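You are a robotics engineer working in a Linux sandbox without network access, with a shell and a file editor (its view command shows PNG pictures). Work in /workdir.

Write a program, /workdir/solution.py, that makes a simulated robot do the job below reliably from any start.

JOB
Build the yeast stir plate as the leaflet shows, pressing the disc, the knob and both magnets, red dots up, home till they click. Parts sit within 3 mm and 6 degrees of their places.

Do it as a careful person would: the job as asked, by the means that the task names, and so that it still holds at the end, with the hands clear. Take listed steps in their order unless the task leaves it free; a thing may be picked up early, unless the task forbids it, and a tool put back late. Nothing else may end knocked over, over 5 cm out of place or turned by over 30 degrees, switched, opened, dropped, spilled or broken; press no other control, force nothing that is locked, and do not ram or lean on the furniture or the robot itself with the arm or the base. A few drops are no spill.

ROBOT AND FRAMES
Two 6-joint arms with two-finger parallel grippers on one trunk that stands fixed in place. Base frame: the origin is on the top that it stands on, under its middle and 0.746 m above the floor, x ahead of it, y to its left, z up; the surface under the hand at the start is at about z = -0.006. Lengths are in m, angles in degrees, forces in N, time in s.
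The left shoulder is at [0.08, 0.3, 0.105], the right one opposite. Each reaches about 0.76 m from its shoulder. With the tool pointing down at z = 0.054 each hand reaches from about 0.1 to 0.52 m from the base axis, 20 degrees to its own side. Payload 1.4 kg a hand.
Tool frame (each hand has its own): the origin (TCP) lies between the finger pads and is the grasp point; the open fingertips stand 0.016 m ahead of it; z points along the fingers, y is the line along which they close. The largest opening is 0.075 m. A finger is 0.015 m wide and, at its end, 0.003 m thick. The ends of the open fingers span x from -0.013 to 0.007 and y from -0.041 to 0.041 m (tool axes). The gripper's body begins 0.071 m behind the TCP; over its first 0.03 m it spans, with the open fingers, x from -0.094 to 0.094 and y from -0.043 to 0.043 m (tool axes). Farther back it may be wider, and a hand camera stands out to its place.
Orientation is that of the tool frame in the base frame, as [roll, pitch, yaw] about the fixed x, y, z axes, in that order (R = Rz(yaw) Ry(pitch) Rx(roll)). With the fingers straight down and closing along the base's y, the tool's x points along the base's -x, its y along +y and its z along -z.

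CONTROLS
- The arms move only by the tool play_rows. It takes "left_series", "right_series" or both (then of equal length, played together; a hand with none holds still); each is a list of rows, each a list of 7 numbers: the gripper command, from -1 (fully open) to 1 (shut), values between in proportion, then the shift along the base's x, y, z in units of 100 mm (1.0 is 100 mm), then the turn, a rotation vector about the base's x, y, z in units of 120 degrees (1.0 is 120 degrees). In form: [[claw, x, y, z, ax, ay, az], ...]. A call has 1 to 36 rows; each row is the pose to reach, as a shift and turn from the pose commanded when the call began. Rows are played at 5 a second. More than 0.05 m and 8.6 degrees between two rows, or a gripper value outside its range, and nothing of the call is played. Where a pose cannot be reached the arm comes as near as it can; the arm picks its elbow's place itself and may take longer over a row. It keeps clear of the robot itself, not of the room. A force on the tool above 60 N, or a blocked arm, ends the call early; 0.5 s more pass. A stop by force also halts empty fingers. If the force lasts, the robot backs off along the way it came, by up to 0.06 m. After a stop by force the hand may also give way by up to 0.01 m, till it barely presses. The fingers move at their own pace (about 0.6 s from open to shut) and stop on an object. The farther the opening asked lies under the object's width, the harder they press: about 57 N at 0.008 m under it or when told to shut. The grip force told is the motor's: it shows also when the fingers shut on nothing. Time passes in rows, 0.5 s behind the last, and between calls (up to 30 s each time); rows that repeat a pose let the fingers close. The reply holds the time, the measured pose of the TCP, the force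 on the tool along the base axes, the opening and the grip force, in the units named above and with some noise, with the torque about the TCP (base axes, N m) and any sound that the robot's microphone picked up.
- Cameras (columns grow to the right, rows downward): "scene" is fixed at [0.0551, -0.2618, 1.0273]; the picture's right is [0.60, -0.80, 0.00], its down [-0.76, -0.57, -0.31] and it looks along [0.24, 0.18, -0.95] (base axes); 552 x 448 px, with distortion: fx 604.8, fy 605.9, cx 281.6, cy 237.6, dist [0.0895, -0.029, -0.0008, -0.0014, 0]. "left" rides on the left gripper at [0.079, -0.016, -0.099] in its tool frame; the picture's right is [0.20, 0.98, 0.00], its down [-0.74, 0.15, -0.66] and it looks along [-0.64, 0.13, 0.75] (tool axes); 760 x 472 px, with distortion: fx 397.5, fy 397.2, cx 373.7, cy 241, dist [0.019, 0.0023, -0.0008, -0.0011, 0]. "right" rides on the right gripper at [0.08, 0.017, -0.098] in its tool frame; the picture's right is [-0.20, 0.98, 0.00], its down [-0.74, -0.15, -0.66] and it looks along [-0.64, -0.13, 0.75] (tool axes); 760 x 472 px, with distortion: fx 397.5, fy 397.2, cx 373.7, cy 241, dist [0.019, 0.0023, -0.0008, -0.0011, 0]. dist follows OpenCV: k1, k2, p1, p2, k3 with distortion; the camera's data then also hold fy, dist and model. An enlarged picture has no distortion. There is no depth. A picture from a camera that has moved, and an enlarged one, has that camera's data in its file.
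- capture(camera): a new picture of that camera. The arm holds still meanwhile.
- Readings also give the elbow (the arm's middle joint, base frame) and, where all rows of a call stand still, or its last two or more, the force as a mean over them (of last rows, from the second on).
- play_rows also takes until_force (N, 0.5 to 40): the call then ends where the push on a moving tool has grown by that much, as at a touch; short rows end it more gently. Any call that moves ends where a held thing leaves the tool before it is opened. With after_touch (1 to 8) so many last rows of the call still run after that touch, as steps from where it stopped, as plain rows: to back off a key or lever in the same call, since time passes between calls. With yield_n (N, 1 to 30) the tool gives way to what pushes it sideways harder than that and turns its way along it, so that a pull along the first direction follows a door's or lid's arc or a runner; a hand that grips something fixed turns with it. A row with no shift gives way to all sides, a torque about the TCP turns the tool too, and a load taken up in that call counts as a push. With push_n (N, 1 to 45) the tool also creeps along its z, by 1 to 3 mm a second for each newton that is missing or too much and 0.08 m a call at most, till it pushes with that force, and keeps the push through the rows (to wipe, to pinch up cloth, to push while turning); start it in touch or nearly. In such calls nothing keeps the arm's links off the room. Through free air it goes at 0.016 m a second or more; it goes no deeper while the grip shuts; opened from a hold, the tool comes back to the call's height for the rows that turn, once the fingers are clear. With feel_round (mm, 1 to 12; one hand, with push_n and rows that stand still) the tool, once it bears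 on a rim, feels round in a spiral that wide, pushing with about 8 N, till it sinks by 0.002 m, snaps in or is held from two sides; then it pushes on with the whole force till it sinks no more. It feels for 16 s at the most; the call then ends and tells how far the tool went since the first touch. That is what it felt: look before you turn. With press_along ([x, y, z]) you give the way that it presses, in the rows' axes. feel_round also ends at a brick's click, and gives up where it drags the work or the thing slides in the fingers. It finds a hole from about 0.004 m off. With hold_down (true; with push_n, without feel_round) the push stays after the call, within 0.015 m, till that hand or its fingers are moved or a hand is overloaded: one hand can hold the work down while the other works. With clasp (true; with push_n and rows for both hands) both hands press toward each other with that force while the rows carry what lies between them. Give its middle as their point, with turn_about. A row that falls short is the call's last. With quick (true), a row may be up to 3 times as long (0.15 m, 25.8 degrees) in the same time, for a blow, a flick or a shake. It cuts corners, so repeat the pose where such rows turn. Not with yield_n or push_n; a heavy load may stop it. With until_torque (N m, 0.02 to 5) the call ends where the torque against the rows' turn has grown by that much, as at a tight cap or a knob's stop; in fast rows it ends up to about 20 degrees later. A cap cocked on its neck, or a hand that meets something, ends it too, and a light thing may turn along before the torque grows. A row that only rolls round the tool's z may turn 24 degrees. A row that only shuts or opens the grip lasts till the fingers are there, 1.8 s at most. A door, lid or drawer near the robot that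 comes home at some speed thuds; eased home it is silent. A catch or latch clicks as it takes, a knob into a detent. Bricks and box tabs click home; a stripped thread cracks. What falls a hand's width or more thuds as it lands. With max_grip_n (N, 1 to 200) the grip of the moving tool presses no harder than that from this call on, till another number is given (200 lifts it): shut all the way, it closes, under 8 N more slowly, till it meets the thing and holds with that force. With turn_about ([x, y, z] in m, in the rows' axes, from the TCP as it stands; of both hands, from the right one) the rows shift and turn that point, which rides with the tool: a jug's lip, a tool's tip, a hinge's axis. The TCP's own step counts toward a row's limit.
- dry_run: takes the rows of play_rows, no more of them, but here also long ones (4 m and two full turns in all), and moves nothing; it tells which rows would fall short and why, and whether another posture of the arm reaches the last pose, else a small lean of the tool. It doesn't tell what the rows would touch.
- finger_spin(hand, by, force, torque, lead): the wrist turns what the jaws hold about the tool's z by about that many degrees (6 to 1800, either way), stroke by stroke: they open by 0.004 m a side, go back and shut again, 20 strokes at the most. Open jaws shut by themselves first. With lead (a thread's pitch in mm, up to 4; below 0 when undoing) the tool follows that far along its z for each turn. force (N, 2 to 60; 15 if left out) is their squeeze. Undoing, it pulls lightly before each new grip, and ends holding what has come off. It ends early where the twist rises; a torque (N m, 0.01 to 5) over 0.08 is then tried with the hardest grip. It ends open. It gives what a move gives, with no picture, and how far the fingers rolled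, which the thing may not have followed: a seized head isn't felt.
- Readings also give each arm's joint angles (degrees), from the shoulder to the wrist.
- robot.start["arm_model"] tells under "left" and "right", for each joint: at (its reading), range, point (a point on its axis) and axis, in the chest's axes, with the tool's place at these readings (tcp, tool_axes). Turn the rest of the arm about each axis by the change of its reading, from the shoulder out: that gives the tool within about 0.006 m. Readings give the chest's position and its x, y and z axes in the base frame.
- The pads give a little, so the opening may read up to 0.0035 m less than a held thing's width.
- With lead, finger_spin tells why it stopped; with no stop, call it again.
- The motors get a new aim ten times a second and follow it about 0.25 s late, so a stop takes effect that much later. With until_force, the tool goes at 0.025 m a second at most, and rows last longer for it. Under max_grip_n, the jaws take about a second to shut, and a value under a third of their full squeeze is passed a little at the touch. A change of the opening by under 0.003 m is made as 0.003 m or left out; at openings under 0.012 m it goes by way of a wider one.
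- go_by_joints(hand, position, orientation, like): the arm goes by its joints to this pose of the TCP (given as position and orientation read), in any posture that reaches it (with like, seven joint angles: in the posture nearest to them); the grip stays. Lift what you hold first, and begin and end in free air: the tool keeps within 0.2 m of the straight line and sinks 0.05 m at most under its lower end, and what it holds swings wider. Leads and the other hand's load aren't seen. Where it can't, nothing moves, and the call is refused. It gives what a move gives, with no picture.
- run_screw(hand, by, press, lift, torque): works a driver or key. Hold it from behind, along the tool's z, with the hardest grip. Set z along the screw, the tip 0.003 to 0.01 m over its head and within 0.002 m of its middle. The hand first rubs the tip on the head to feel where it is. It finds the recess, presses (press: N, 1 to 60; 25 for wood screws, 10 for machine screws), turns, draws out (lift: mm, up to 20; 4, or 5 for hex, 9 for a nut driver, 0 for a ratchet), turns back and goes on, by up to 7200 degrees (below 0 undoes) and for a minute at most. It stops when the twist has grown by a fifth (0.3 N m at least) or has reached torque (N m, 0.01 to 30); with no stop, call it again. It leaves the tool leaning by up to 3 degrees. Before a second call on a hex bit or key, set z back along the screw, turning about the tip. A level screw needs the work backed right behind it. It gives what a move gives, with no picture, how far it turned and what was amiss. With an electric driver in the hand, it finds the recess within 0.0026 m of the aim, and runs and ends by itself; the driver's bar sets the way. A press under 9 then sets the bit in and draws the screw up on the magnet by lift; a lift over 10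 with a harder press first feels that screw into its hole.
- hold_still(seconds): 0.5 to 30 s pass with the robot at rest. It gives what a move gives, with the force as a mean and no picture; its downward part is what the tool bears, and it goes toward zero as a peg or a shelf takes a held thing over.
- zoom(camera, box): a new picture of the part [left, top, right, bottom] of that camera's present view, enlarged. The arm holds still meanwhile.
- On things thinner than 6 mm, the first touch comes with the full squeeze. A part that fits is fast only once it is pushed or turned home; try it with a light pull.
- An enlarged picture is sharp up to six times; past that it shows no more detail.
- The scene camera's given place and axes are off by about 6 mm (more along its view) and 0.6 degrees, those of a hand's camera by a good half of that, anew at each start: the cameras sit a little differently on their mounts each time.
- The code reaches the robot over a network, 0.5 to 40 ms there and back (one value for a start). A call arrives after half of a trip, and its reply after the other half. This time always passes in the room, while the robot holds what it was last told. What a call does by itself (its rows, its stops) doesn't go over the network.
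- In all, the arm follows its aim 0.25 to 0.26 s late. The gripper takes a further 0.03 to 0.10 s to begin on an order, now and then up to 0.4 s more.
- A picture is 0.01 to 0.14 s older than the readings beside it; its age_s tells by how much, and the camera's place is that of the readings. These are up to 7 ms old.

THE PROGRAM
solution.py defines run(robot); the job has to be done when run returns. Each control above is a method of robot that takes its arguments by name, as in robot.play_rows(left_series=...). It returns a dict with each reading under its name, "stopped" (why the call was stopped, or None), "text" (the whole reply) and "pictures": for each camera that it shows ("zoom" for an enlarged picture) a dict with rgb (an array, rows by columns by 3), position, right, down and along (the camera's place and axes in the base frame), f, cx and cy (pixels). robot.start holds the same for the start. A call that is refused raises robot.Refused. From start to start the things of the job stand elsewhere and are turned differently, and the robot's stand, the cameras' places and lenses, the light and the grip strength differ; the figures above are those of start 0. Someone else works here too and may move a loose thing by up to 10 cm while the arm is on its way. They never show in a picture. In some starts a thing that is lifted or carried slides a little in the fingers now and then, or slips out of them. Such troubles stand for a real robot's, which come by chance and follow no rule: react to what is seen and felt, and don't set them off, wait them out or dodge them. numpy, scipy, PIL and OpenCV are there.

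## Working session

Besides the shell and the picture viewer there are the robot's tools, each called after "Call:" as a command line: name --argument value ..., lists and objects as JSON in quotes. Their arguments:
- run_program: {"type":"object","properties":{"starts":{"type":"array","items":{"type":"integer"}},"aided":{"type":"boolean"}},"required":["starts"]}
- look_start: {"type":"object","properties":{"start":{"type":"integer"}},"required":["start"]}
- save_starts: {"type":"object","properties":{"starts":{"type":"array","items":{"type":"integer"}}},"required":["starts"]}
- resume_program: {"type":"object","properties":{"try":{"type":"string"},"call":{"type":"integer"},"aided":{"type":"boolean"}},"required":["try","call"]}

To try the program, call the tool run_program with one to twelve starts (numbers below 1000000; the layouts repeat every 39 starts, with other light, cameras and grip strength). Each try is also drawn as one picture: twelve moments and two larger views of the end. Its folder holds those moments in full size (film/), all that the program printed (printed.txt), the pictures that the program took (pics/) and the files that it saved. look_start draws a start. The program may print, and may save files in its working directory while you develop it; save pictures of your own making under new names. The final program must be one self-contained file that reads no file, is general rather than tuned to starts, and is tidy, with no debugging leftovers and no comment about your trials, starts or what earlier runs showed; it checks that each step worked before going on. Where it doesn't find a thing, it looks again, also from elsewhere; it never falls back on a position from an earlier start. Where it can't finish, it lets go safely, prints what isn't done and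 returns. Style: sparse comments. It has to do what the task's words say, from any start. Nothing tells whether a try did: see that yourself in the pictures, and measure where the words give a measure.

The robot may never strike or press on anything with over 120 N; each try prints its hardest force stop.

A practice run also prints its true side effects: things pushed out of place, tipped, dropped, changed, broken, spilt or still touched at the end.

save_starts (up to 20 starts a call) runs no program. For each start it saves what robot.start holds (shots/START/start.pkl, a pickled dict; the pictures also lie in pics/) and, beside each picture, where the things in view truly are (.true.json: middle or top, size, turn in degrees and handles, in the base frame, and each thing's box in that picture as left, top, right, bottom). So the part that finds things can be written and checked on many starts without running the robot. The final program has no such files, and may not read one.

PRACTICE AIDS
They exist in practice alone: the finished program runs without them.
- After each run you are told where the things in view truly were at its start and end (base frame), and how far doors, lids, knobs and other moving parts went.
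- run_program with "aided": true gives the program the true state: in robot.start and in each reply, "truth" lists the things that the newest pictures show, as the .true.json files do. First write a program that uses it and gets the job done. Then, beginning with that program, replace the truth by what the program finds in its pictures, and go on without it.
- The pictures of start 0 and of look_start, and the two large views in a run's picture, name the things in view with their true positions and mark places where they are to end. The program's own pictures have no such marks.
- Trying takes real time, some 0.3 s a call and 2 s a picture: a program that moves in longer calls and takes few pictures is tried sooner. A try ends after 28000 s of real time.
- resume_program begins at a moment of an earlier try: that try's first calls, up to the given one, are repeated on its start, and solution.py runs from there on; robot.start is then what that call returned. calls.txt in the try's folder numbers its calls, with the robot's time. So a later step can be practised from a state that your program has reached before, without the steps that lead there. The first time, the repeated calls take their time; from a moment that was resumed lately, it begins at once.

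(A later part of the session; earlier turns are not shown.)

```bash
cd /workdir && ls && wc -l src/*.py && cat src/n_job.py src/m_handle.py
```

```text
__pycache__
build.sh
dev.py
ds.py
ed.py
exp.sh
m.sh
mont.py
o.sh
pics
r.sh
runs
s.sh
shots
solution.py
src
start0
tmp
tr.py
   157 src/a_kin.py
    42 src/b_cam.py
   284 src/c_shapes.py
   161 src/d_fit.py
   138 src/e_world.py
   107 src/f_room.py
    83 src/g_leaflet.py
   205 src/h_arm.py
   181 src/i_spot.py
   361 src/j_bench.py
   291 src/k_plan.py
   123 src/l_look.py
   222 src/m_handle.py
   100 src/n_job.py
    83 src/x_dev.py
    62 src/x_exp.py
  2600 total


# ------------------------------------------------------------------ the job

class Job:
    def __init__(self, robot):
        self.bench = bench = Bench(robot)
        self.plan, self.lookout = Planner(bench), Lookout(bench)
        self.handler = Handler(bench, self.plan, self.lookout)
        self.steps = [bench.board, bench.fan, bench.disc, *bench.magnets, bench.top, bench.knob]

    def carry(self, thing, move, rest):
        if not move:
            return self.drag(thing)
        dbg("CARRY", thing.kind, move.arm.hand, move.cost, move.goal[:3, 3])  #D
        if not thing.holder:
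            self.handler.pick(thing, move)
        return self.handler.put_down(move.arm, move.goal, rest)

    def drag(self, thing):
        move = thing.kind in DRAGS and not thing.carrier and self.plan.dragging(thing)
        if not move:
            raise Setback(f"no grip reaches the {thing.kind}")
        dbg("DRAG", thing.kind, move.arm.hand, move.cost, move.goal)  #D
        self.handler.drag(thing, move)

    def put_in(self, part, move):
        dbg("FIT", part.kind, move.arm.hand, move.cost, -np.arcsin(move.grip.G[2, 0]) / DEG)  #D
        seat = SEATS[part.kind]
        if not part.holder:
            self.handler.pick(part, move)
        self.handler.insert(move.arm, self.plan.parent(part), move.goal, seat.entry, 22 if seat.clicks else 6)
        self.finish(part, move.arm)

    def finish(self, part, arm):
        """Checks a part in its seat, and presses it home if need be."""
        for pressed in range(3):
            proud = self.handler.inspect(arm, part)
            if proud is None and not part.clicked:
                part.lose()
                raise Setback(f"the {part.kind} is not in its seat")
            part.fitted = part.clicked or proud < (2.2 + 0.7 * pressed) * MM and (pressed == 2 or not SEATS[part.kind].clicks)
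            move = not part.fitted and pressed < 2 and self.plan.pressing(part)
            if not move:
                break
            self.handler.push_home(part, move)
            arm = move.arm

    def advance(self, part):
        """Takes one step toward having the part in its seat."""
        plan, case = self.plan, self.bench.case
        self.lookout.find(case)
        if part.carrier is plan.parent(part):
            return self.finish(part, self.lookout.face(part, EZ))
        if part.holder:
            move = part.rest is UPRIGHT and plan.going_on(part)
            return self.put_in(part, move) if move else self.carry(part, plan.setting_down(part), part.rest)
        self.lookout.find(part)
        if part.kind == "magnet" and not part.end_seen:
            self.lookout.find_dot(part)
        move, endings = plan.direct(part)
        if not endings or part.kind == "board" and (not move or plan.case_cost(case.T) > 2):
            self.carry(case, plan.shifting_case(part), UPRIGHT)
        elif part.rest is LYING:
            self.carry(part, *plan.raising(part, endings))
        elif move:
            self.put_in(part, move)
        else:
            self.carry(part, plan.handing_over(part, endings), UPRIGHT)

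    def recover(self):
        for arm in self.bench.arms:
            arm.relax()
            if arm.load and not arm.grips(arm.grip.width):
                arm.load.lose()
                arm.load = None
        self.lookout.survey()

    def work(self):
        self.lookout.begin()
        for part in self.steps:
            for _ in range(14):
                try:
                    self.advance(part)
                except Replan as trouble:
                    dbg("REPLAN", trouble)  #D
                except Setback as trouble:
                    dbg("SETBACK", trouble)  #D
                    part.setbacks += 1
                    self.recover()
                if part.fitted or part.setbacks > 4:
                    break
            if not part.fitted:
                break
        self.lookout.survey()
        dbg_truth(self.bench)  #D


def run(robot):
    Job(robot).work()


# ---------------------------------------------------------------- handling

class Handler:
    """Takes things, sets them down and puts them in, guided by the hand's camera."""

    def __init__(self, bench, plan, lookout):
        self.bench, self.world, self.plan, self.lookout = bench, bench.world, plan, lookout

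    def level(self, thing, T):
        """The pose of a thing of the table with the place and heading of T."""
        flat = T @ inv(resized(thing.rest, self.world.scale))
        return flat_pose(*flat[:3, 3], yaw_of(flat)) @ resized(thing.rest, self.world.scale)

    def pick(self, thing, move):
        arm, grip, root, rest = move.arm, move.grip, thing.root, thing.rest
        planned = target = thing.T @ grip.G
        arm.travel(shifted(target, HOVER * EZ), grip.wide + 12 * MM)
        for height in (18 * MM, 0):
            seen = self.level(root, self.lookout.check(arm, root))
            target = seen @ inv(root.T) @ thing.T @ grip.G
            shift, turn = gap(planned, target)
            dbg("  pick", thing.kind, shift / MM, turn / DEG)  #D
            if thing.rest is not rest or norm(shift) > 12 * MM or norm(turn) > 20 * DEG:
                raise Replan
            if height:
                arm.set_opening(grip.wide)
            arm.settle(shifted(target, height * EZ), 0.5 * MM + height / 6)
        held = inv(arm.T) @ target @ inv(grip.G)
        arm.set_opening(0)
        dbg("  width", arm.width / MM, grip.width / MM, gap(arm.T, target)[0] / MM)  #D
        if not arm.grips(grip.width):
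            arm.set_opening(grip.wide)
            raise Setback(f"the {thing.kind} is not in the fingers")
        shift, turn = gap(pose(PAD), held @ grip.G @ pose(PAD))
        thing.ride(arm, pose(PAD + shift * [1, 0, 1], rot(turn * EY)) @ pose(-PAD) @ inv(grip.G))
        arm.load, arm.grip = thing, grip
        self.watch_load(arm, lifted=False)
        arm.rise(20 * MM, 5 * MM)
        arm.rise(HOVER - 20 * MM)
        arm.check_load()

    def watch_load(self, arm, view=None, lifted=True):
        """Measures how the held thing sits in the fingers. Once lifted, it can only have slid down or swung."""
        thing, tool, scale = arm.load, arm.T, self.world.scale
        view = view or self.bench.close_up(arm, thing.corners())
        about_pad = inv(tool @ pose(PAD)) @ thing.T
        shape = Shape(1).joined([(self.bench.body(thing), pose(about_pad[:3, :3].T @ about_pad[:3, 3] / scale))])
        guess = pose(apply(tool, PAD), thing.T[:3, :3])
        axes = np.column_stack([np.cross(tool[:3, 1], EZ), tool[:3, 1], EZ])
        shifts, turns, drops = ([0.4, 0.4, 1], [0.7, 2.5, 2], (0, 2.5, 5)) if lifted else ([1.5, 0.7, 1], [0.7, 1, 3], (0,))
        stiffness, blockers = leeway(np.array(shifts), np.array(turns), axes=axes), self.bench.blockers(view, thing)
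        fits = [fit_shape([view], shape, shifted(guess, -drop * MM * EZ), scale, stiffness, blockers, (2.5, 1.2, 0.6))
                for drop in drops]
        fit = max(fits, key=lambda f: f.score + 0.1 * (f is fits[0]))
        dbg_held(view, thing, shape, fit, guess, axes, blockers)  #D
        if fit.score > 0.5:
            thing.offset = inv(tool) @ fit.T @ inv(guess) @ thing.T

    def release(self, arm, opening):
        arm.load = None
        arm.relax(2 * MM)
        arm.set_opening(opening)
        arm.rise(15 * MM, 6 * MM)
        arm.rise(HOVER - 15 * MM)

    def put_down(self, arm, T, rest):
        thing = arm.load
        arm.travel(shifted(T @ inv(thing.offset), 30 * MM * EZ))
        self.watch_load(arm)
        target = T @ inv(thing.offset)
        arm.settle(shifted(target, 6 * MM * EZ), 2 * MM)
        self.lower(arm, shifted(target, -3 * MM * EZ), 4 * MM)
        arm.check_load()
        thing.stand(thing.T if rest is thing.rest else pose(thing.T[:3, 3]), rest, 3, 5)
        self.release(arm, arm.grip.width + 18 * MM)
        self.lookout.check(arm, thing)

    def drag(self, thing, move):
        arm = move.arm
        arm.travel(shifted(thing.T @ move.grip.G, 25 * MM * EZ), OPEN)
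        planned, seen = thing.T, self.level(thing, self.lookout.check(arm, thing))
        if norm(gap(planned, seen)[0]) > 20 * MM:
            raise Replan
        target = shifted(planned @ move.grip.G, gap(planned, seen)[0])
        arm.set_opening(0)
        arm.settle(shifted(target, 6 * MM * EZ), 1.5 * MM)
        self.lower(arm, target, mouth=-np.inf)
        start = arm.T
        shift, turn = gap(arm.read, shifted(arm.aim, -4 * MM * arm.stretch ** 2 * EZ))
        arm.play([pose(aim[:3, 3] + shift, rot(turn) @ aim[:3, :3])
                  for aim in map(arm.aim_for, [start] * 2 + stepped(start, shifted(start, move.goal), 5 * MM, DEG))])
        dbg("  dragged", gap(start, arm.T)[0] / MM, arm.force)  #D
        thing.stand(shifted(seen, gap(start, arm.T)[0]), thing.rest, 8, 15)
        arm.relax()
        arm.rise(HOVER)
        arm.set_opening(OPEN)
        self.lookout.check(arm, thing)

    def line_up(self, arm, base, base_pose, seat, height):
        """Brings the held part that high over its seat on the base; returns the base's pose as seen from there."""
        bench, part = self.bench, arm.load
        for _ in range(4):
            arm.settle(shifted(base_pose @ seat @ inv(part.offset), height * EZ), 0.45 * MM)
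            arm.check_load()
            view = bench.close_up(arm, np.vstack([part.corners(), part.corners(base_pose @ seat)]),
                                  (60 if part.kind == "top" else 20) * MM)
            self.watch_load(arm, view)
            blockers = bench.blockers(view, base)
            fit = fit_shape([view], bench.body(base), base_pose, self.world.scale,
                            leeway(np.array([1, 1, 0.5]), 0.3), blockers, (3, 1.5, 0.7))
            dbg_fit(bench, view, base, fit, blockers, gap(base_pose @ seat, fit.T @ seat)[0] / MM)  #D
            if fit.score > 0.45:
                base_pose = fit.T
            elif not part.setbacks:
                raise Setback(f"the {base.kind} is not clearly seen")
            shift, turn = gap(part.T, base_pose @ seat)
            dbg("  line", shift / MM, turn / DEG)  #D
            dbg_truth(bench, part.kind, False)  #D
            if norm(shift[:2]) < 0.7 * MM and norm(turn) < 1.2 * DEG:
                break
        return base_pose

    def lower(self, arm, target, firmly=6 * MM, mouth=np.inf):
        """Lowers the tool toward the pose till it bears on something, with most care above the mouth; returns what is left."""
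        held_up, target = 0.0, pose(target[:3, 3], arm.T[:3, :3])
        while held_up < firmly * arm.stretch and arm.T[2, 3] > target[2, 3] - 3 * MM * arm.stretch:
            (shift, turn), before = gap(arm.T, target), arm.T[2, 3]
            step, gain = (1.2 * MM, 0.7) if -shift[2] > mouth else (2 * MM, 0.4 * (held_up < 3 * MM))
            arm.nudge(gain * shift * [1, 1, 0] - step * EZ, gain * turn)
            held_up = max(held_up + 0.9 * step - (before - arm.T[2, 3]), 0)
            dbg("    low", gap(target, arm.T)[0] / MM, held_up / MM, arm.force)  #D
        dbg("  lowered", gap(target, arm.T)[0] / MM, arm.force)  #D
        return arm.T[2, 3] - target[2, 3]

    def feel_round(self, arm, target, depth):
        """Rubs the part round on what it bears on till it sinks to that height over its seat."""
        centre = arm.aim
        for radius in np.array([2, 3, 4, 5]) * MM:
            visited = []
            for quarter in np.split(np.linspace(0, 2 * np.pi, 16), 4):
                arm.play([shifted(centre, radius * np.array([np.cos(a), np.sin(a), 0])) for a in quarter])
                visited.append(gap(target, arm.T)[0])
                dbg("    feel", visited[-1] / MM, arm.force)  #D
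                if visited[-1][2] < depth:
                    arm.nudge(gap(arm.aim, centre)[0] / 2)
                    return True
            centre = shifted(centre, -np.mean(visited, axis=0) * [1, 1, 0])
        return False

    def press(self, arm, target, force, clicks):
        """Presses down, with that force at the most, till there are more clicks."""
        while self.bench.clicks == clicks and arm.force[2] < force and arm.strain < 0.13 \
                and arm.T[2, 3] > target[2, 3] - (3 + force / 4) * MM:
            step = np.append(np.clip(0.3 * arm.force[:2], -2, 2), -5) * MM
            if arm.slide(shifted(arm.aim, step), 2 * MM, rest=2):
                break
            dbg("    press", gap(target, arm.T)[0] / MM, arm.force)  #D

    def insert(self, arm, parent, goal, entry, force):
        """Sets the held part into its place on the parent and presses it with that force."""
        bench, part, base = self.bench, arm.load, parent.root
        seat, entry = inv(base.T) @ parent.T @ resized(goal, self.world.scale), entry * MM * self.world.scale
        planned = base.T @ seat
        hover = shifted(planned @ inv(part.offset), (entry + 30 * MM) * EZ)
        if part is bench.top:  # held aside at first, it leaves half of the case in sight
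            asides = [shifted(hover, side * MM * base.T[:3, 1] - 10 * MM * EZ) for side in (55, -55, 30, -30, 0)]
            hover = min(asides, key=lambda T: effort(arm, T, arm.width, bench.obstacles(), 0) > 2)
        arm.travel(hover)
        self.watch_load(arm)
        base_pose, clicks = self.lookout.check(arm, base), bench.clicks
        if norm(gap(planned, base_pose @ seat)[0]) > 15 * MM or norm(gap(planned, base_pose @ seat)[1]) > 10 * DEG:
            raise Replan(f"the {base.kind} has moved")
        mouth = entry - 3.3 * MM
        for _ in range(3):
            base_pose = self.line_up(arm, base, base_pose, seat, entry + 3 * MM)
            target = shifted(arm.T, gap(part.T, base_pose @ seat)[0])
            left = self.lower(arm, target, mouth=mouth)
            if left > mouth and bench.clicks == clicks and self.feel_round(arm, target, left - 2 * MM):
                left = self.lower(arm, pose([*arm.T[:2, 3], target[2, 3]]))
            if left < mouth or bench.clicks > clicks:
                break
            arm.relax()
        else:
            raise Setback(f"the {part.kind} does not go in")
        self.press(arm, target, force, clicks)
        part.ride(parent, goal)
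        self.release(arm, arm.grip.width + 5 * MM)
        part.clicked = bench.clicks > clicks

    def push_home(self, part, move):
        """Presses a part that sits in its seat with the shut fingertips."""
        arm, clicks = move.arm, self.bench.clicks
        arm.travel(shifted(part.T @ move.grip.G, HOVER * EZ), 0)
        target = self.lookout.check(arm, part.root) @ inv(part.root.T) @ part.T @ move.grip.G
        arm.settle(shifted(target, 4 * MM * EZ))
        self.lower(arm, target)
        self.press(arm, target, 48 if SEATS[part.kind].clicks else 12, clicks)
        arm.relax()
        arm.rise(HOVER)
        part.clicked = self.bench.clicks > clicks

    def inspect(self, arm, part):
        """Measures how far the part stands out of its seat; None if it isn't seen there."""
        bench, scale = self.bench, self.world.scale
        arm.set_opening(max(arm.width, 45 * MM))
        home = self.lookout.check(arm, bench.case) @ inv(bench.case.T) @ part.T
        view = bench.close_up(arm, part.corners(home), 12 * MM)
        blockers = bench.blockers(view, part)
        dbg_dump(part.kind, view, home, scale, blockers)  #D
        fits = [fit_shape([view], part.shape, shifted(home, h * MM * EZ), scale,
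                          leeway(np.array([0.5, 0.5, 3]), np.array([1, 1, 3])), blockers, (2.5, 1.2, 0.7)) for h in (0, 4, 8)]
        fit = max(fits, key=lambda f: f.score + 0.1 * (f is fits[0]))
        shift, turn = gap(home, fit.T)
        dbg("  SEATED", part.kind, shift / MM, turn / DEG, part.clicked)  #D
        dbg_truth(bench, part.kind, False)  #D
        if not bench.convincing(view, part, fit, blockers, 0.1):
            return None
        if part is bench.fan or part is bench.disc:
            part.offset = part.offset @ flat_pose(*(shift @ home[:3, :3])[:2] / scale, 0, turn[2])
        return max(shift[2], norm(shift[:2])) + norm(turn[:2]) * np.ptp(part.shape.corners[:, 0]) / 2
```

```bash
cd /workdir && cat src/l_look.py src/j_bench.py src/x_dev.py; cat build.sh s.sh r.sh m.sh ed.py
```

```text
# ----------------------------------------------------------- looking round

class Lookout:
    """Moves the arms so that the cameras see what is needed."""

    def __init__(self, bench):
        self.bench, self.world = bench, bench.world

    def begin(self):
        bench, pictures = self.bench, self.bench.robot.start["pictures"]
        bench.learn_leaflet(bench.view("scene", pictures["scene"]))
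        for arm in bench.arms:
            bench.learn_mount(arm, bench.view(arm.hand, pictures[arm.hand]))
        first_views = [bench.view(hand, pictures[hand]) for hand in HANDS]
        for arm in bench.arms:
            arm.slide(chain(arm.hand, [arm.joints[0], *TUCKED[1:]])[0], 35 * MM)
        bench.learn_leaflet(bench.overview("scene"))
        if bench.leaflet is None:
            raise Setback("the leaflet is not in sight")
        for view in first_views:
            bench.learn_colours(view)
        self.clear_view()
        view = bench.mosaic()
        bench.learn_stand(view)
        bench.learn_leaflet(bench.overview("scene"))
        bench.register(view)
        bench.learn_leaflet(bench.overview("scene"))
        for arm in bench.arms:
            self.calibrate(arm)

    def survey(self):
        self.clear_view()
        self.bench.register(self.bench.mosaic())

    def clear_view(self):
        for arm in self.bench.arms:
            arm.park()

    def vantage(self, arms, point, distance, cost):
        """The best move that has a camera look at the point; cost prices the direction of view."""
        obstacles, moves = self.bench.obstacles(), []
        for arm, yaw, tilt in itertools.product(arms, range(0, 360, 15), (-15, 0, 15, 30)):
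            mount, R = self.world.mount(arm.hand), pointing_down(yaw * DEG, tilt * DEG)
            ray = R @ mount[:3, :3] @ unit([0, -0.27, 1])
            for span in distance * np.array([1, 1.3, 1.7]):
                T = pose(point - span * ray - R @ mount[:3, 3], R)
                if T[2, 3] > self.world.table + 75 * MM:
                    moves.append(Move(cost(ray) + span / distance, arm, None, T))
        return cheapest(moves, lambda move: effort(move.arm, move.goal, OPEN, obstacles, 0) + 3 * float(
            move.arm.room(solve_joints(move.arm.hand, move.goal, stretch=True), OPEN, obstacles) < 15 * MM))

    def go(self, move):
        if move:
            move.arm.travel(move.goal, OPEN)
        return move

    def calibrate(self, arm):
        """Looks at the larger things from several sides, which shows the errors of the arm's joints."""
        bench, base = self.bench, ARM_BASE[arm.hand]
        for k, (side, slope) in enumerate(((0, 25), (-70, 30), (70, 20), (15, 50))):
            marks = sorted((thing.middle() for thing in (bench.case, bench.top, bench.fan, bench.block) if not thing.missing),
                           key=lambda point: abs(norm(point - base) - 0.35))
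            point = marks[k % len(marks[:2])] if marks else np.array([0.35, base[1] / 2, 0])
            outward = rot(EZ * side * DEG) @ unit((point - base) * [1, 1, 0])
            wanted = np.sin(slope * DEG) * outward - np.cos(slope * DEG) * EZ
            if self.go(self.vantage([arm], point, 0.3, lambda ray: 5 * angle_between(ray, wanted))):
                bench.register(bench.overview(arm.hand))
        arm.set_opening(25 * MM)
        bench.learn_mount(arm, bench.close_up(arm, apply(arm.T, finger_shape(arm.width).corners)))

    def find(self, thing):
        """Searches with each camera in turn till the thing is found."""
        bench = self.bench
        for arm in bench.arms:
            inward = -1 if arm.hand == "left" else 1
            for bearing, tilt in ((-20, 20), (15, 25), (50, 25), (60, 0), (20, -5), (-25, -5)):
                if not thing.root.missing or arm.load:
                    break
                q = np.radians([inward * bearing, -9, 14, 85 - tilt, 0, 0])
                arm.other.park()
                if arm.room(q, OPEN, bench.obstacles(arm)) > 5 * MM:
                    arm.travel(chain(arm.hand, q)[0], OPEN)
                    bench.register(bench.overview(arm.hand))
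        if thing.root.missing:
            bench.no_magnets.clear()
            raise Setback(f"the {thing.root.kind} is not to be found")

    def check(self, arm, thing):
        """The pose of a thing of the table as this arm's camera shows it from where it is."""
        bench = self.bench
        for border in (15 * MM, 40 * MM):
            T = bench.confirm(bench.close_up(arm, apply(thing.T, bench.body(thing).corners * self.world.scale), border), thing)
            if T is not None:
                return T
        if thing.kind == "magnet" and not thing.end_seen:
            bench.no_magnets.append(thing.middle())
        thing.missing = True
        bench.register(bench.overview(arm.hand))
        raise (Setback if thing.missing else Replan)(f"the {thing.kind} is not where it was")

    def face(self, thing, normal):
        """Looks at one side of a thing."""
        point = thing.middle()
        screens = [hull_planes(other.corners(), 5 * MM) for other in self.bench.others(thing.root)]
        move = self.go(self.vantage(self.bench.arms, point, 0.2, lambda ray: 4 * max(ray @ normal, -0.65)
                                    + 9 * hidden(screens, point[None] - 0.01 * ray, point - 0.2 * ray)[0]))
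        if not move:
            raise Setback(f"no camera gets a look at the {thing.kind}")
        self.check(move.arm, thing.root)
        return move.arm

    def find_dot(self, magnet):
        """Makes sure by one of its ends that this is a magnet, and which way it lies."""
        place, end = magnet.middle(), magnet.T[:3, 2]
        for normal in (end, -end):
            self.face(magnet, normal if abs(end[2]) < 0.5 else magnet.T[:3, 2] + EZ)
            if magnet.end_seen or magnet.rest is HEADLONG:
                return
        self.bench.no_magnets.append(place)
        magnet.lose()
        raise Setback("no red dot is to be seen")


# --------------------------------------------------------------- the bench

SHAPES = {"case": case_shape(), "top": top_shape(), "fan": fan_shape(), "block": block_shape(), "board": board_shape(),
          "disc": disc_shape(), "knob": knob_shape(), "magnet": magnet_shape()}

# colour and its height, radii of the coloured core and of a ring without it, share filled, turns to try, least score
Signs = namedtuple("Signs", "cue height core ring fill turns score")
SIGNS = {"case": Signs("slate", 25, 50, (125, 150), 1, range(0, 360, 6), 0.58),
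         "top": Signs("white", 10, 45, (100, 120), 1, range(0, 90, 6), 0.6),
         "fan": Signs("black", 12, 22, (52, 66), 1, range(0, 90, 10), 0.62),
         "block": Signs("green", 28, 22, (45, 60), 0.12, range(0, 180, 10), 0.55),
         "board": Signs("green", 3, 16, (40, 50), 0.7, range(0, 360, 10), 0.55),
         "disc": Signs("orange", 10, 16, (34, 44), 1, range(0, 180, 20), 0.65),
         "knob": Signs("red", 19, 6, (14, 22), 1, range(1), 0.66),
         "magnet": Signs("red", 8, 5, (14, 22), 0.7, range(0, 360, 10), 0.55)}

UPRIGHT = np.eye(4)
LYING = pose(EZ * MAGNET_RADIUS) @ spin(np.pi / 2, EX) @ pose(-EZ * MAGNET_HEIGHT / 2)
HEADLONG = pose(EZ * MAGNET_HEIGHT) @ spin(np.pi, EX)
IN_BLOCK = pose(EZ * 6 * MM)


def resized(T, scale):
    return pose(T[:3, 3] * scale, T[:3, :3])


class Thing:
    """Something of the kit: on a spot of the table, or carried by another thing or by an arm."""

    def __init__(self, world, kind):
        self.world, self.kind, self.shape = world, kind, SHAPES[kind]
        self.spot, self.rest = None, UPRIGHT
        self.carrier, self.offset, self.setbacks = None, None, 0
        self.missing, self.end_seen, self.clicked, self.fitted = True, False, False, False

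    @property
    def T(self):
        if self.holder:
            return self.holder.T @ self.offset
        if self.carrier:
            return self.carrier.T @ resized(self.offset, self.world.scale)
        return self.world.resting(*self.world.x[self.spot], self.rest)

    @property
    def holder(self):
        return self.carrier if isinstance(self.carrier, Arm) else None

    @property
    def root(self):
        return self.carrier.root if isinstance(self.carrier, Thing) else self

    @property
    def on_table(self):
        return self.root.spot is not None

    def stand(self, T, rest=UPRIGHT, shift=50, turn=30):
        flat = T @ inv(resized(rest, self.world.scale))
        self.spot, self.rest = self.world.new_spot(*flat[:2, 3], yaw_of(flat), shift, turn), rest
        self.carrier, self.missing = None, False

    def ride(self, carrier, offset):
        self.spot, self.carrier, self.offset, self.missing = None, carrier, offset, False

    def lose(self):
        self.spot, self.carrier, self.missing, self.clicked = None, None, True, False

    def corners(self, T=None):
        return apply(self.T if T is None else T, self.shape.corners * self.world.scale)

    def middle(self):
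        return apply(self.T, (self.shape.corners.max(0) + self.shape.corners.min(0)) * self.world.scale / 2)

    def balls(self, T=None):
        """Balls along its edges, in its carrier's frame or at the given pose."""
        edges = self.shape.samples[::1 + len(self.shape.samples) // 300, :3]
        points = np.vstack([edges, self.shape.corners[ConvexHull(self.shape.corners).vertices]]) * self.world.scale
        return np.column_stack([apply(self.offset if T is None else T, points), np.full(len(points), MM)])


class Bench:
    """The robot, its cameras, and what they have shown of the table."""

    def __init__(self, robot):
        self.robot, self.reply, self.clicks = robot, robot.start, 0
        self.world = World(robot.start)
        self.arms = [Arm(self, hand) for hand in HANDS]
        self.things = [Thing(self.world, kind) for kind in (*SHAPES, "magnet")]
        self.case, self.top, self.fan, self.block, self.board, self.disc, self.knob, *self.magnets = self.things
        self.board.ride(self.block, IN_BLOCK)
        self.no_magnets, self.leaflet = [], None
        self.stand = Fixture(self.world, self.world.view("scene", robot.start["pictures"]["scene"]), UPRIGHT)
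        self.palettes = {source: Palette() for source in ("scene", *HANDS)}
        self.lenses = {source: View(robot.start["pictures"][source]) for source in self.palettes}

    def take(self, reply):
        self.reply = {**self.reply, **reply}
        heard = "".join(re.findall("heard.*", reply["text"]))
        self.clicks += len(re.findall("click|snap", heard)) - heard.count("pop")
        dbg_reply(reply)  #D
        return reply

    def riders(self, thing):
        """The things that sit on this one, with their poses in its frame."""
        direct = [(other, other.offset) for other in self.things if other.carrier is thing]
        return direct + [(upper, T @ offset) for other, T in direct for upper, offset in self.riders(other)]

    def body(self, thing):
        return thing.shape.joined([(other.shape, T) for other, T in self.riders(thing)])

    def obstacles(self, arm=None, without=()):
        """What stands in the way: exactly, or roughly and with more margin for an arm that travels."""
        rough = arm is not None
        found = stand_obstacles(self.stand.T)
        found += [Obstacle(self.leaflet.corners(), (30 if rough else 12) * MM), Obstacle(self.leaflet.wall(), 15 * MM)]
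        for thing in self.things:
            if thing.on_table and thing not in without:
                solids = None if rough else moved_solids(thing.T, thing.shape.solids, self.world.scale)
                found.append(Obstacle(thing.corners(), 4 * MM if rough else MM, solids))
        if rough:
            found.append(Obstacle(box_corners(-2, 2, -2, 2, -1, self.world.table), 20 * MM))
            found += [Obstacle(hull, 20 * MM) for hull in arm_hulls(arm.other.hand, arm.other.joints, arm.other.width)]
        return found

    # pictures

    def view(self, source, picture):
        """A picture with the hulls of the robot and a mask of the pixels that they leave free."""
        view = self.world.view(source, picture)
        view.hulls = []
        for arm in self.arms:
            view.hulls += hand_hulls(arm.T, arm.width) if arm.hand == source else arm_hulls(arm.hand, arm.joints, arm.width)
        view.mask = open_mask(view, view.hulls)
        view.robot = [hull_planes(hull, 0.5 * MM) for hull in view.hulls]
        view.cues = None
        return view

    def cues(self, view):
        view.cues = view.cues or self.palettes[view.source].cues(view)
        return view.cues

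    def overview(self, source):
        return self.view(source, self.take(self.robot.capture(camera=source))["pictures"][source])

    def close_up(self, arm, points, border=6 * MM):
        lens = self.lenses[arm.hand]
        lens.T = arm.T @ self.world.mount(arm.hand)
        uv = lens.project((points[:, None] + box_corners(-1, 1, -1, 1, 0, 0)[::2] * border).reshape(-1, 3))
        uv = np.clip(uv, 0, lens.size)
        half = lens.size / 2 * np.clip((np.ptp(uv, axis=0) / lens.size).max(), 1 / 5, 0.95)
        middle = np.clip((uv.min(0) + uv.max(0)) / 2, half, lens.size - half)
        box = [*(middle - half).tolist(), *(middle + half).tolist()]
        return self.view(arm.hand, self.take(self.robot.zoom(camera=arm.hand, box=box))["pictures"]["zoom"])

    def mosaic(self):
        w, h = self.lenses["scene"].size.tolist()
        boxes = [[w * u, h * v, w * (u + 0.35), h * (v + 0.35)] for v in (0, 0.325, 0.65) for u in (0, 0.325, 0.65)]
        return self.view("scene", stitched([self.robot.zoom(camera="scene", box=box)["pictures"]["zoom"] for box in boxes]))

    def others(self, thing):
        own = [thing] + [other for other, _ in self.riders(thing)]
        return [other for other in self.things
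                if other not in own and not other.root.missing and (other.on_table or other.root.carrier)]

    def blockers(self, view, thing):
        solids = view.robot + [hull_planes(self.leaflet.corners())]
        for other in self.others(thing):
            solids += moved_solids(other.T, other.shape.solids, self.world.scale)
        return solids

    def bare_mask(self, view, thing):
        """Pixels that show the table, unless this thing is there."""
        hulls = [self.leaflet.corners()]
        hulls += [foot.corners for foot in stand_obstacles(self.stand.T) if thing.missing and foot.corners[:, 2].max() < 0.2]
        points = view.on_plane(np.indices(view.mask.shape)[::-1].transpose(1, 2, 0)[::4, ::4], self.world.table)
        sideways, back, _ = apply(inv(self.leaflet.T), points).transpose(2, 0, 1)
        in_front = cv2.resize(((np.abs(sideways) < 0.66) & (back < 0.07)).astype(np.uint8), view.mask.shape[::-1])
        return view.mask & in_front & open_mask(view, hulls + [other.corners() for other in self.others(thing)])

    # getting to know the cameras

    def learn_leaflet(self, view):
        place, score = find_leaflet(view, view.mask, self.world.table)
< truncated lines 308-351 >
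...())

    def convincing(self, view, thing, fit, blockers, count):
        signs, cues = SIGNS[thing.kind], self.cues(view)
        paint = max(painted_share(view, cues[SIGNS[member.kind].cue], self.body(thing), apply(T, member.shape.paint), fit, blockers)
                    for member, T in [(thing, UPRIGHT)] + self.riders(thing))
        dbg_fit(self, view, thing, fit, blockers, paint)  #D
        needed = signs.score if paint > 0.35 else signs.score + (0.2 if thing.missing else 0.12)
        return fit.score > needed and fit.count > count * min(len(thing.shape.samples), 700)

    def confirm(self, view, thing):
        """Looks for a thing of the table where it should be; returns its pose as this view shows it, or None."""
        spread = self.world.expected_spread(view, thing.spot, thing.rest)
        if thing.kind == "magnet":
            radius = float(np.clip(3 * np.sqrt(spread[0, 0] + spread[1, 1]), 8 * MM, 30 * MM))
            return self.sight_magnet(view, thing, thing.middle(), radius)
        blockers = self.blockers(view, thing)
        fit = sight(view, self.body(thing), thing.T, self.world.scale, spread, blockers)
        if not self.convincing(view, thing, fit, blockers, 0.1):
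            return None
        misfit = np.concatenate(gap(thing.T, fit.T))
        if misfit @ np.linalg.solve(spread + np.linalg.inv(leeway(1, 1))[:6, :6], misfit) > 30:
            dbg("  shifted", thing.kind, misfit[:3] / MM, misfit[3:] / DEG)  #D
            thing.stand(fit.T)
        return self.accept(view, thing, fit)

    def accept(self, view, thing, fit):
        thing.missing = False
        return self.note(view, fit, thing)

    def sight_magnet(self, view, magnet, middle, radius, least=0.55):
        """Tries all the ways in which a magnet can rest near that place."""
        world, known = self.world, not magnet.missing
        rests = [(LYING, yaw) for yaw in np.radians(np.arange(0, 360, 10))]
        rests += [(rest, world.x[magnet.spot][2] if known else 0) for rest in (UPRIGHT, HEADLONG)]
        poses = [world.resting(*middle[:2], yaw, rest) for rest, yaw in rests]
        scores, rays = map(np.array, zip(*match_magnet(view, self.cues(view), self.bare_mask(view, magnet), poses,
                                                       world.scale, radius)))
        scores[-1] -= 0.1
        if known:
            scores += [(0.06 if magnet.end_seen else 0.03) * T[:3, 2] @ magnet.T[:3, 2] for T in poses]

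        def by_colour(k):
            centre = apply(poses[k], EZ * world.scale * MAGNET_HEIGHT / 2)
            information = leeway(1000, 8 if k < 36 else 100)
            information[:3, :3] += (np.eye(3) - np.outer(rays[k], rays[k])) / (0.7 * MM) ** 2
            place = view.T[:3, 3] + rays[k] * (centre[2] - view.T[2, 3]) / rays[k][2]
            return Fit(shifted(poses[k], place - centre), world.scale, information=information)

        def reversed_pose(T):
            pivot = pose(apply(T, EZ * world.scale * MAGNET_HEIGHT / 2))
            return pivot @ spin(np.pi) @ inv(pivot) @ T

        def likelihood(T):
            return self.dot_shown(view, T) + (0.25 * T[:3, 2] @ magnet.T[:3, 2] if known else 0)

        k, lying = int(scores.argmax()), int(scores[:36].argmax())
        fit = by_colour(k)
        dbg_magnet(self, view, middle, scores, k, poses[k], rays[k])  #D
        if view.focal[0] * MM > 3.5 * norm(middle - view.T[:3, 3]):
            outlines = [(self.outline_magnet(view, magnet, by_colour(j).T, rays[j]), j)
                        for j in (lying, (lying + 18) % 36, 36, 37) if scores[j] > max(scores[k] - 0.2, 0.35)]
            fit, k = max([pair for pair in outlines if pair[0].score > 0.72], default=(fit, k),
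                         key=lambda pair: pair[0].score + scores[pair[1]] / 2)
        if fit.score and k < 36 and likelihood(reversed_pose(fit.T)) > likelihood(fit.T):
            fit = self.outline_magnet(view, magnet, reversed_pose(fit.T), rays[k])
        if scores[k] < least and not fit.score:
            return None
        if not known or fit.T[:3, 2] @ magnet.T[:3, 2] < 0.9 or norm(gap(fit.T, magnet.T)[0]) > 7 * MM:
            magnet.stand(fit.T, rests[k][0])
            magnet.end_seen = False
        magnet.end_seen |= fit.score > 0 and self.dot_shown(view, fit.T) > min(self.dot_shown(view, reversed_pose(fit.T)), 0)
        return self.accept(view, magnet, fit)

    def outline_magnet(self, view, magnet, T, ray):
        """Refines a magnet's pose by its edges, which also tell its distance."""
        turns = (0, -9, 9) if abs(T[2, 2]) < 0.5 else (0,)
        stiffness = leeway(1, np.array([0.7, 0.7, 1 + turns[-1]]))
        stiffness[:3, :3] = np.linalg.inv(np.eye(3) * (2 * MM) ** 2 + np.outer(ray, ray) * (3 * MM / ray[2]) ** 2)
        pivot, blockers = pose(apply(T, 10 * MM * EZ)), self.blockers(view, magnet)
        fit = max((fit_shape([view], magnet.shape, pivot @ spin(turn * DEG) @ inv(pivot) @ T, self.world.scale, stiffness,
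                             blockers, (2, 1, 0.5)) for turn in turns), key=lambda f: f.score)
        dbg_fit(self, view, magnet, fit, blockers, gap(T, fit.T)[0] / MM, gap(T, fit.T)[1] / DEG)  #D
        return fit

    def dot_shown(self, view, T):
        """1 where a magnet at that pose shows its red dot, -1 where that end is plain, 0 where it is out of sight."""
        dot = apply(T, SHAPES["magnet"].paint * self.world.scale)
        facing, uv = unit(view.T[:3, 3] - dot[0]) @ T[:3, 2], view.project(dot)[None]
        if facing > 0.15 and sample(self.cues(view)["redness"], uv).mean() > 0.4:
            return 1
        return -int(facing > 0.35 and sample(view.mask, uv).all())

    def discover(self, view, thing):
        """Looks for a thing all over the picture."""
        world, cues, mask = self.world, self.cues(view), self.bare_mask(view, thing)
        if thing.kind == "magnet":
            glint = np.maximum(cues["grey"], cues["red"])
            for score, place in blobs(view, glint, mask, world.table + 8 * MM, 5, (14, 22), 0.7, 6):
                a = np.arange(0, 2 * np.pi, 0.2)
                around = place + 17 * MM * np.c_[np.cos(a), np.sin(a)] @ view.T[:3, :2].T
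                alone = sample(np.maximum(glint, cues["green"]), view.project(around)[None]).mean() < 0.2
                tried = any(norm(place - other) < 20 * MM for other in self.no_magnets)
                if score > 0.5 and alone and not tried and self.sight_magnet(view, thing, place, 8 * MM, 0.62) is not None:
                    return
            return
        signs, shape, blockers = SIGNS[thing.kind], self.body(thing), self.blockers(view, thing)
        centre = (shape.corners.max(0) + shape.corners.min(0)) * [0.5, 0.5, 0]
        for _, place in blobs(view, cues[signs.cue], mask, world.table + signs.height * MM, *signs[2:5]):
            trial = copy.copy(world)
            spread = trial.expected_spread(view, trial.new_spot(*place[:2], 0, 50, 360), UPRIGHT)
            fit = sight(view, shape, flat_pose(*place[:2], world.table, 0), world.scale, spread, blockers,
                        (signs.core / 2 + 10) * MM + norm(centre) / 2, np.radians(signs.turns))
            if self.convincing(view, thing, fit, blockers, 0.2) and self.share_in_sight(view, thing, fit.T) > 0.6:
                thing.stand(fit.T)
                self.accept(view, thing, fit)
                return

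    def loose(self):
        return [thing for thing in self.things if not thing.carrier and thing is not self.board]

    def register(self, view):
        """Brings all that a wide picture shows into the books."""
        dbg("register", view.source)  #D
        self.learn_colours(view)
        for thing in self.loose():
            if thing.spot is not None and not thing.missing:
                share = self.share_in_sight(view, thing)
                if share > (0.95 if thing.kind == "magnet" else 0.55) and self.confirm(view, thing) is None and share > 0.9:
                    thing.missing = True
        for thing in self.loose():
            if thing.missing:
                self.discover(view, thing)
        dbg_state(self)  #D


import os, pickle, traceback
np.set_printoptions(precision=2, suppress=True, linewidth=200)
DBG = {"out": None, "n": 0, "truth": None, "clock": 0, "calls": 0, "pics": 0, "save": True}
SHORTN = {'stir plate case': 'case', 'speed board': 'board', 'fan': 'fan', 'stir plate top': 'top', 'magnet disc': 'disc', 'magnet': 'magnet', 'speed knob': 'knob', 'slotted block': 'block'}
def dbg(*a):
    if DBG["out"] is None: DBG["out"] = open("out.txt", "w")
    print("%d|%.0f" % (DBG["calls"], DBG["clock"]), *[round(float(x), 3) if isinstance(x, (float, np.floating)) else x for x in a], file=DBG["out"], flush=True)
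def dbg_reply(r):
    if "clock" not in r:
        if "heard" in r["text"]: dbg("  TEXT in picture", r["text"])
        return
    DBG["clock"] = r["clock"]
    x = [l[:260] for l in r['text'].split('\n') if not l.startswith(('left_', 'right_', 'left joints', 'right joints', 'chest', 'clock', 'stops so far', 'hardest'))]
    if x: dbg("  TEXT", x)
def dbg_draw(view, name, points, corners, size=420):
    if not DBG["save"]: return ""
    im = (255 * (view.rgb[..., ::-1] / 255.) ** 0.65).astype(np.uint8)
    uv = np.clip(view.project(corners), 0, view.size)
    c = (uv.min(0) + uv.max(0)) / 2; h = max(np.ptp(uv, axis=0).max() * 0.6, 10); k = size / (2 * h)
    im = cv2.warpAffine(im, np.array([[k, 0, -k * (c[0] - h)], [0, k, -k * (c[1] - h)]]), (size, size))
    for u in (view.project(points) - c + h) * k:
        cv2.circle(im, (int(u[0] * 16), int(u[1] * 16)), 10, (0, 255, 0), -1, cv2.LINE_AA, 4)
    DBG["n"] += 1
    cv2.imwrite("f%03d_%s.jpg" % (DBG["n"], name), im)
    return "f%03d" % DBG["n"]
def dbg_fit(bench, view, thing, fit, blockers, *more):
    shape = bench.body(thing)
    n = dbg_draw(view, thing.kind, visible_edges(view, shape, fit.T, fit.scale, blockers)[0], apply(fit.T, shape.corners * fit.scale))
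    dbg("  fit", n, thing.kind, "%.2f n%d" % (fit.score, fit.count), *more)
def dbg_held(view, thing, shape, fit, guess, axes, blockers):
    n = dbg_draw(view, "held", visible_edges(view, shape, fit.T, fit.scale, blockers)[0], apply(fit.T, shape.corners * fit.scale))
    d, w = gap(guess, fit.T)
    dbg("  held", n, thing.kind, "%.2f n%d" % (fit.score, fit.count), d @ axes / MM, w @ axes / DEG)
def dbg_magnet(bench, view, middle, scores, k, T, ray):
    m = apply(T, EZ * bench.world.scale * MAGNET_HEIGHT / 2)
    T = shifted(T, view.T[:3, 3] + ray * norm(m - view.T[:3, 3]) - m)
    n = dbg_draw(view, "magnet", apply(T, SHAPES["magnet"].corners * bench.world.scale), middle + box_corners(-1, 1, -1, 1, 0, 0) * 0.02, 260)
    dbg("  magnet", n, middle[:2], "k", k, "%.2f rival %.2f lying %.2f up %.2f" % (scores[k], scores[(k + 18) % 36], scores[:36].max(), scores[36]))
def dbg_dump(kind, view, T, scale, blockers):
    pickle.dump((kind, {k: getattr(view, k) for k in ("rgb", "size", "focal", "centre", "dist", "T")}, T, scale, blockers), open("d%03d_%s.pkl" % (DBG["n"], kind), "wb"))
def true_T(t, sc):
    T = flat_pose(*t['centre'][:2], t['foot_top_z'][0], t['yaw'] * DEG)
    return T @ pose((0, 25 * MM * sc, 0)) if 'case' in t['name'] else T
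def dbg_state(bench):
    o = []
    for t in bench.things:
        if not t.on_table: o.append(t.kind + ":-"); continue
        c = [x for x in DBG["truth"] or [] if SHORTN.get(x["name"]) == t.kind]
        if not c: o.append(t.kind + "?" * t.missing + "@%d,%d" % tuple(t.middle()[:2] / MM)); continue
        x = min(c, key=lambda x: norm(x["centre"] - t.middle()))
        per = {"fan": 90, "top": 90, "disc": 180, "block": 180, "knob": 1e-9}.get(t.kind, 360)
        o.append("%s%s(%.0f,%.0f,%.0f)" % (t.kind, "?" * t.missing, *(t.middle() - x["centre"])[:2] / MM, wrap(yaw_of(t.T) / DEG - x["yaw"], per)))
    dbg("  state s=%.3f z=%.1f" % (bench.world.scale, bench.world.table / MM), *o)
def dbg_truth(bench, kind=None, fresh=True):
    if not DBG["truth"]: return
    if fresh: bench.robot.hold_still(seconds=0.5)
    c = [x for x in DBG["truth"] if "case" in x["name"]]
    if not c: return
    C = true_T(c[0], bench.world.scale); o = []
    for x in DBG["truth"]:
        k = SHORTN.get(x["name"]); p = apply(inv(C), x["centre"]) / bench.world.scale
        if k and k != "case" and (kind == k or kind is None) and norm(p[:2]) < 0.12:
            o.append("%s(%.1f,%.1f z%.1f yaw%.0f tilt%d)" % (k, *p[:2] / MM, (x["foot_top_z"][0] - C[2, 3]) / MM / bench.world.scale, wrap(x["yaw"] - c[0]["yaw"], 360), x["tilt"]))
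    dbg("  TRUTH", *o)
class Spy:
    def __init__(s, r):
        s.r = r; s.start = r.start; s.Refused = r.Refused; DBG["truth"] = r.start.get("truth")
    def __getattr__(s, name):
        def call(**kw):
            out = getattr(s.r, name)(**kw); DBG["calls"] += 1
            if out.get("truth"): DBG["truth"] = out["truth"]
            return out
        return call
if "run" in globals():
    _run = run
    def run(robot):
        t = time.process_time()
        try: _run(Spy(robot))
        except Exception:
            dbg(traceback.format_exc()); raise
        dbg("END cpu", time.process_time() - t)
#!/bin/bash
# build.sh dev|final
cd /workdir
if [ "$1" = final ]; then cat src/[a-w]_*.py | grep -v '#D$' > solution.py; else cat src/[a-w]_*.py src/x_dev.py > solution.py; fi
python -m py_compile solution.py && wc -l solution.py
#!/bin/bash
# s.sh run... : one-screen summary
for r in "$@"; do for d in runs/${r}_start*; do echo "== $d"; grep -E "CARRY|FIT|DRAG|SETBACK|REPLAN|SEATED|Error|END|TEXT|NOT DONE" $d/out.txt | grep -v "heard: snap'\]" | sed 's/\[ */[/g; s/  */ /g; s/ \]/]/g' | python -c "
import sys,re
o=[]
for l in sys.stdin:
    l=l.strip(); n,l=l.split(' ',1) if '|' in l[:9] else ('',l); n=n.split('|')[0]
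    if l.startswith('SEATED'):
        v=[abs(float(x)) for x in re.findall(r'-?\d+\.\d*',l)]; l='ok' if max(v[:3])<1.3 and max(v[3:])<2.5 else l
        o.append(l)
    elif l.startswith('FIT'): w=l.split(); o.append(f'{n}:{w[1]}-{w[2][0]}')
    elif l.startswith('CARRY'): w=l.split(); o.append(f'{n}:carry {w[1]}-{w[2][0]}')
    else: o.append(n+':'+l[:110])
print('; '.join(o)[:${N:-1300}])
"; done; done
#!/bin/bash
# r.sh run from to [exclude] : out.txt by call numbers
awk -F'|' -v a=$2 -v b=$3 '$1+0>=a && $1+0<=b' runs/$1/out.txt | grep -vE "${4:-^$}" | sed 's/\[ */[/g; s/  */ /g; s/ \]/]/g; s/|[0-9]*//' | cut -c1-${W:-150}
#!/bin/bash
# m.sh rundir cols scale n n n
d=runs/$1; c=$2; s=$3; shift 3
python mont.py tmp/m.jpg $c $s $(for n in "$@"; do ls $d/f$(printf %03d $n)_*; done)
import sys
def sub(f,a,b,n=1):
    p='/workdir/src/'+f; s=open(p).read()
    assert s.count(a)>=1, (f,'NOT FOUND',a[:70])
    assert n!=1 or s.count(a)==1, (f,'AMBIGUOUS',a[:70])
    open(p,'w').write(s.replace(a,b))
def between(f,a,b,new):
    p='/workdir/src/'+f; s=open(p).read(); i=s.index(a); j=s.index(b,i+1) if b else len(s)
    open(p,'w').write(s[:i]+new+s[j:])
```

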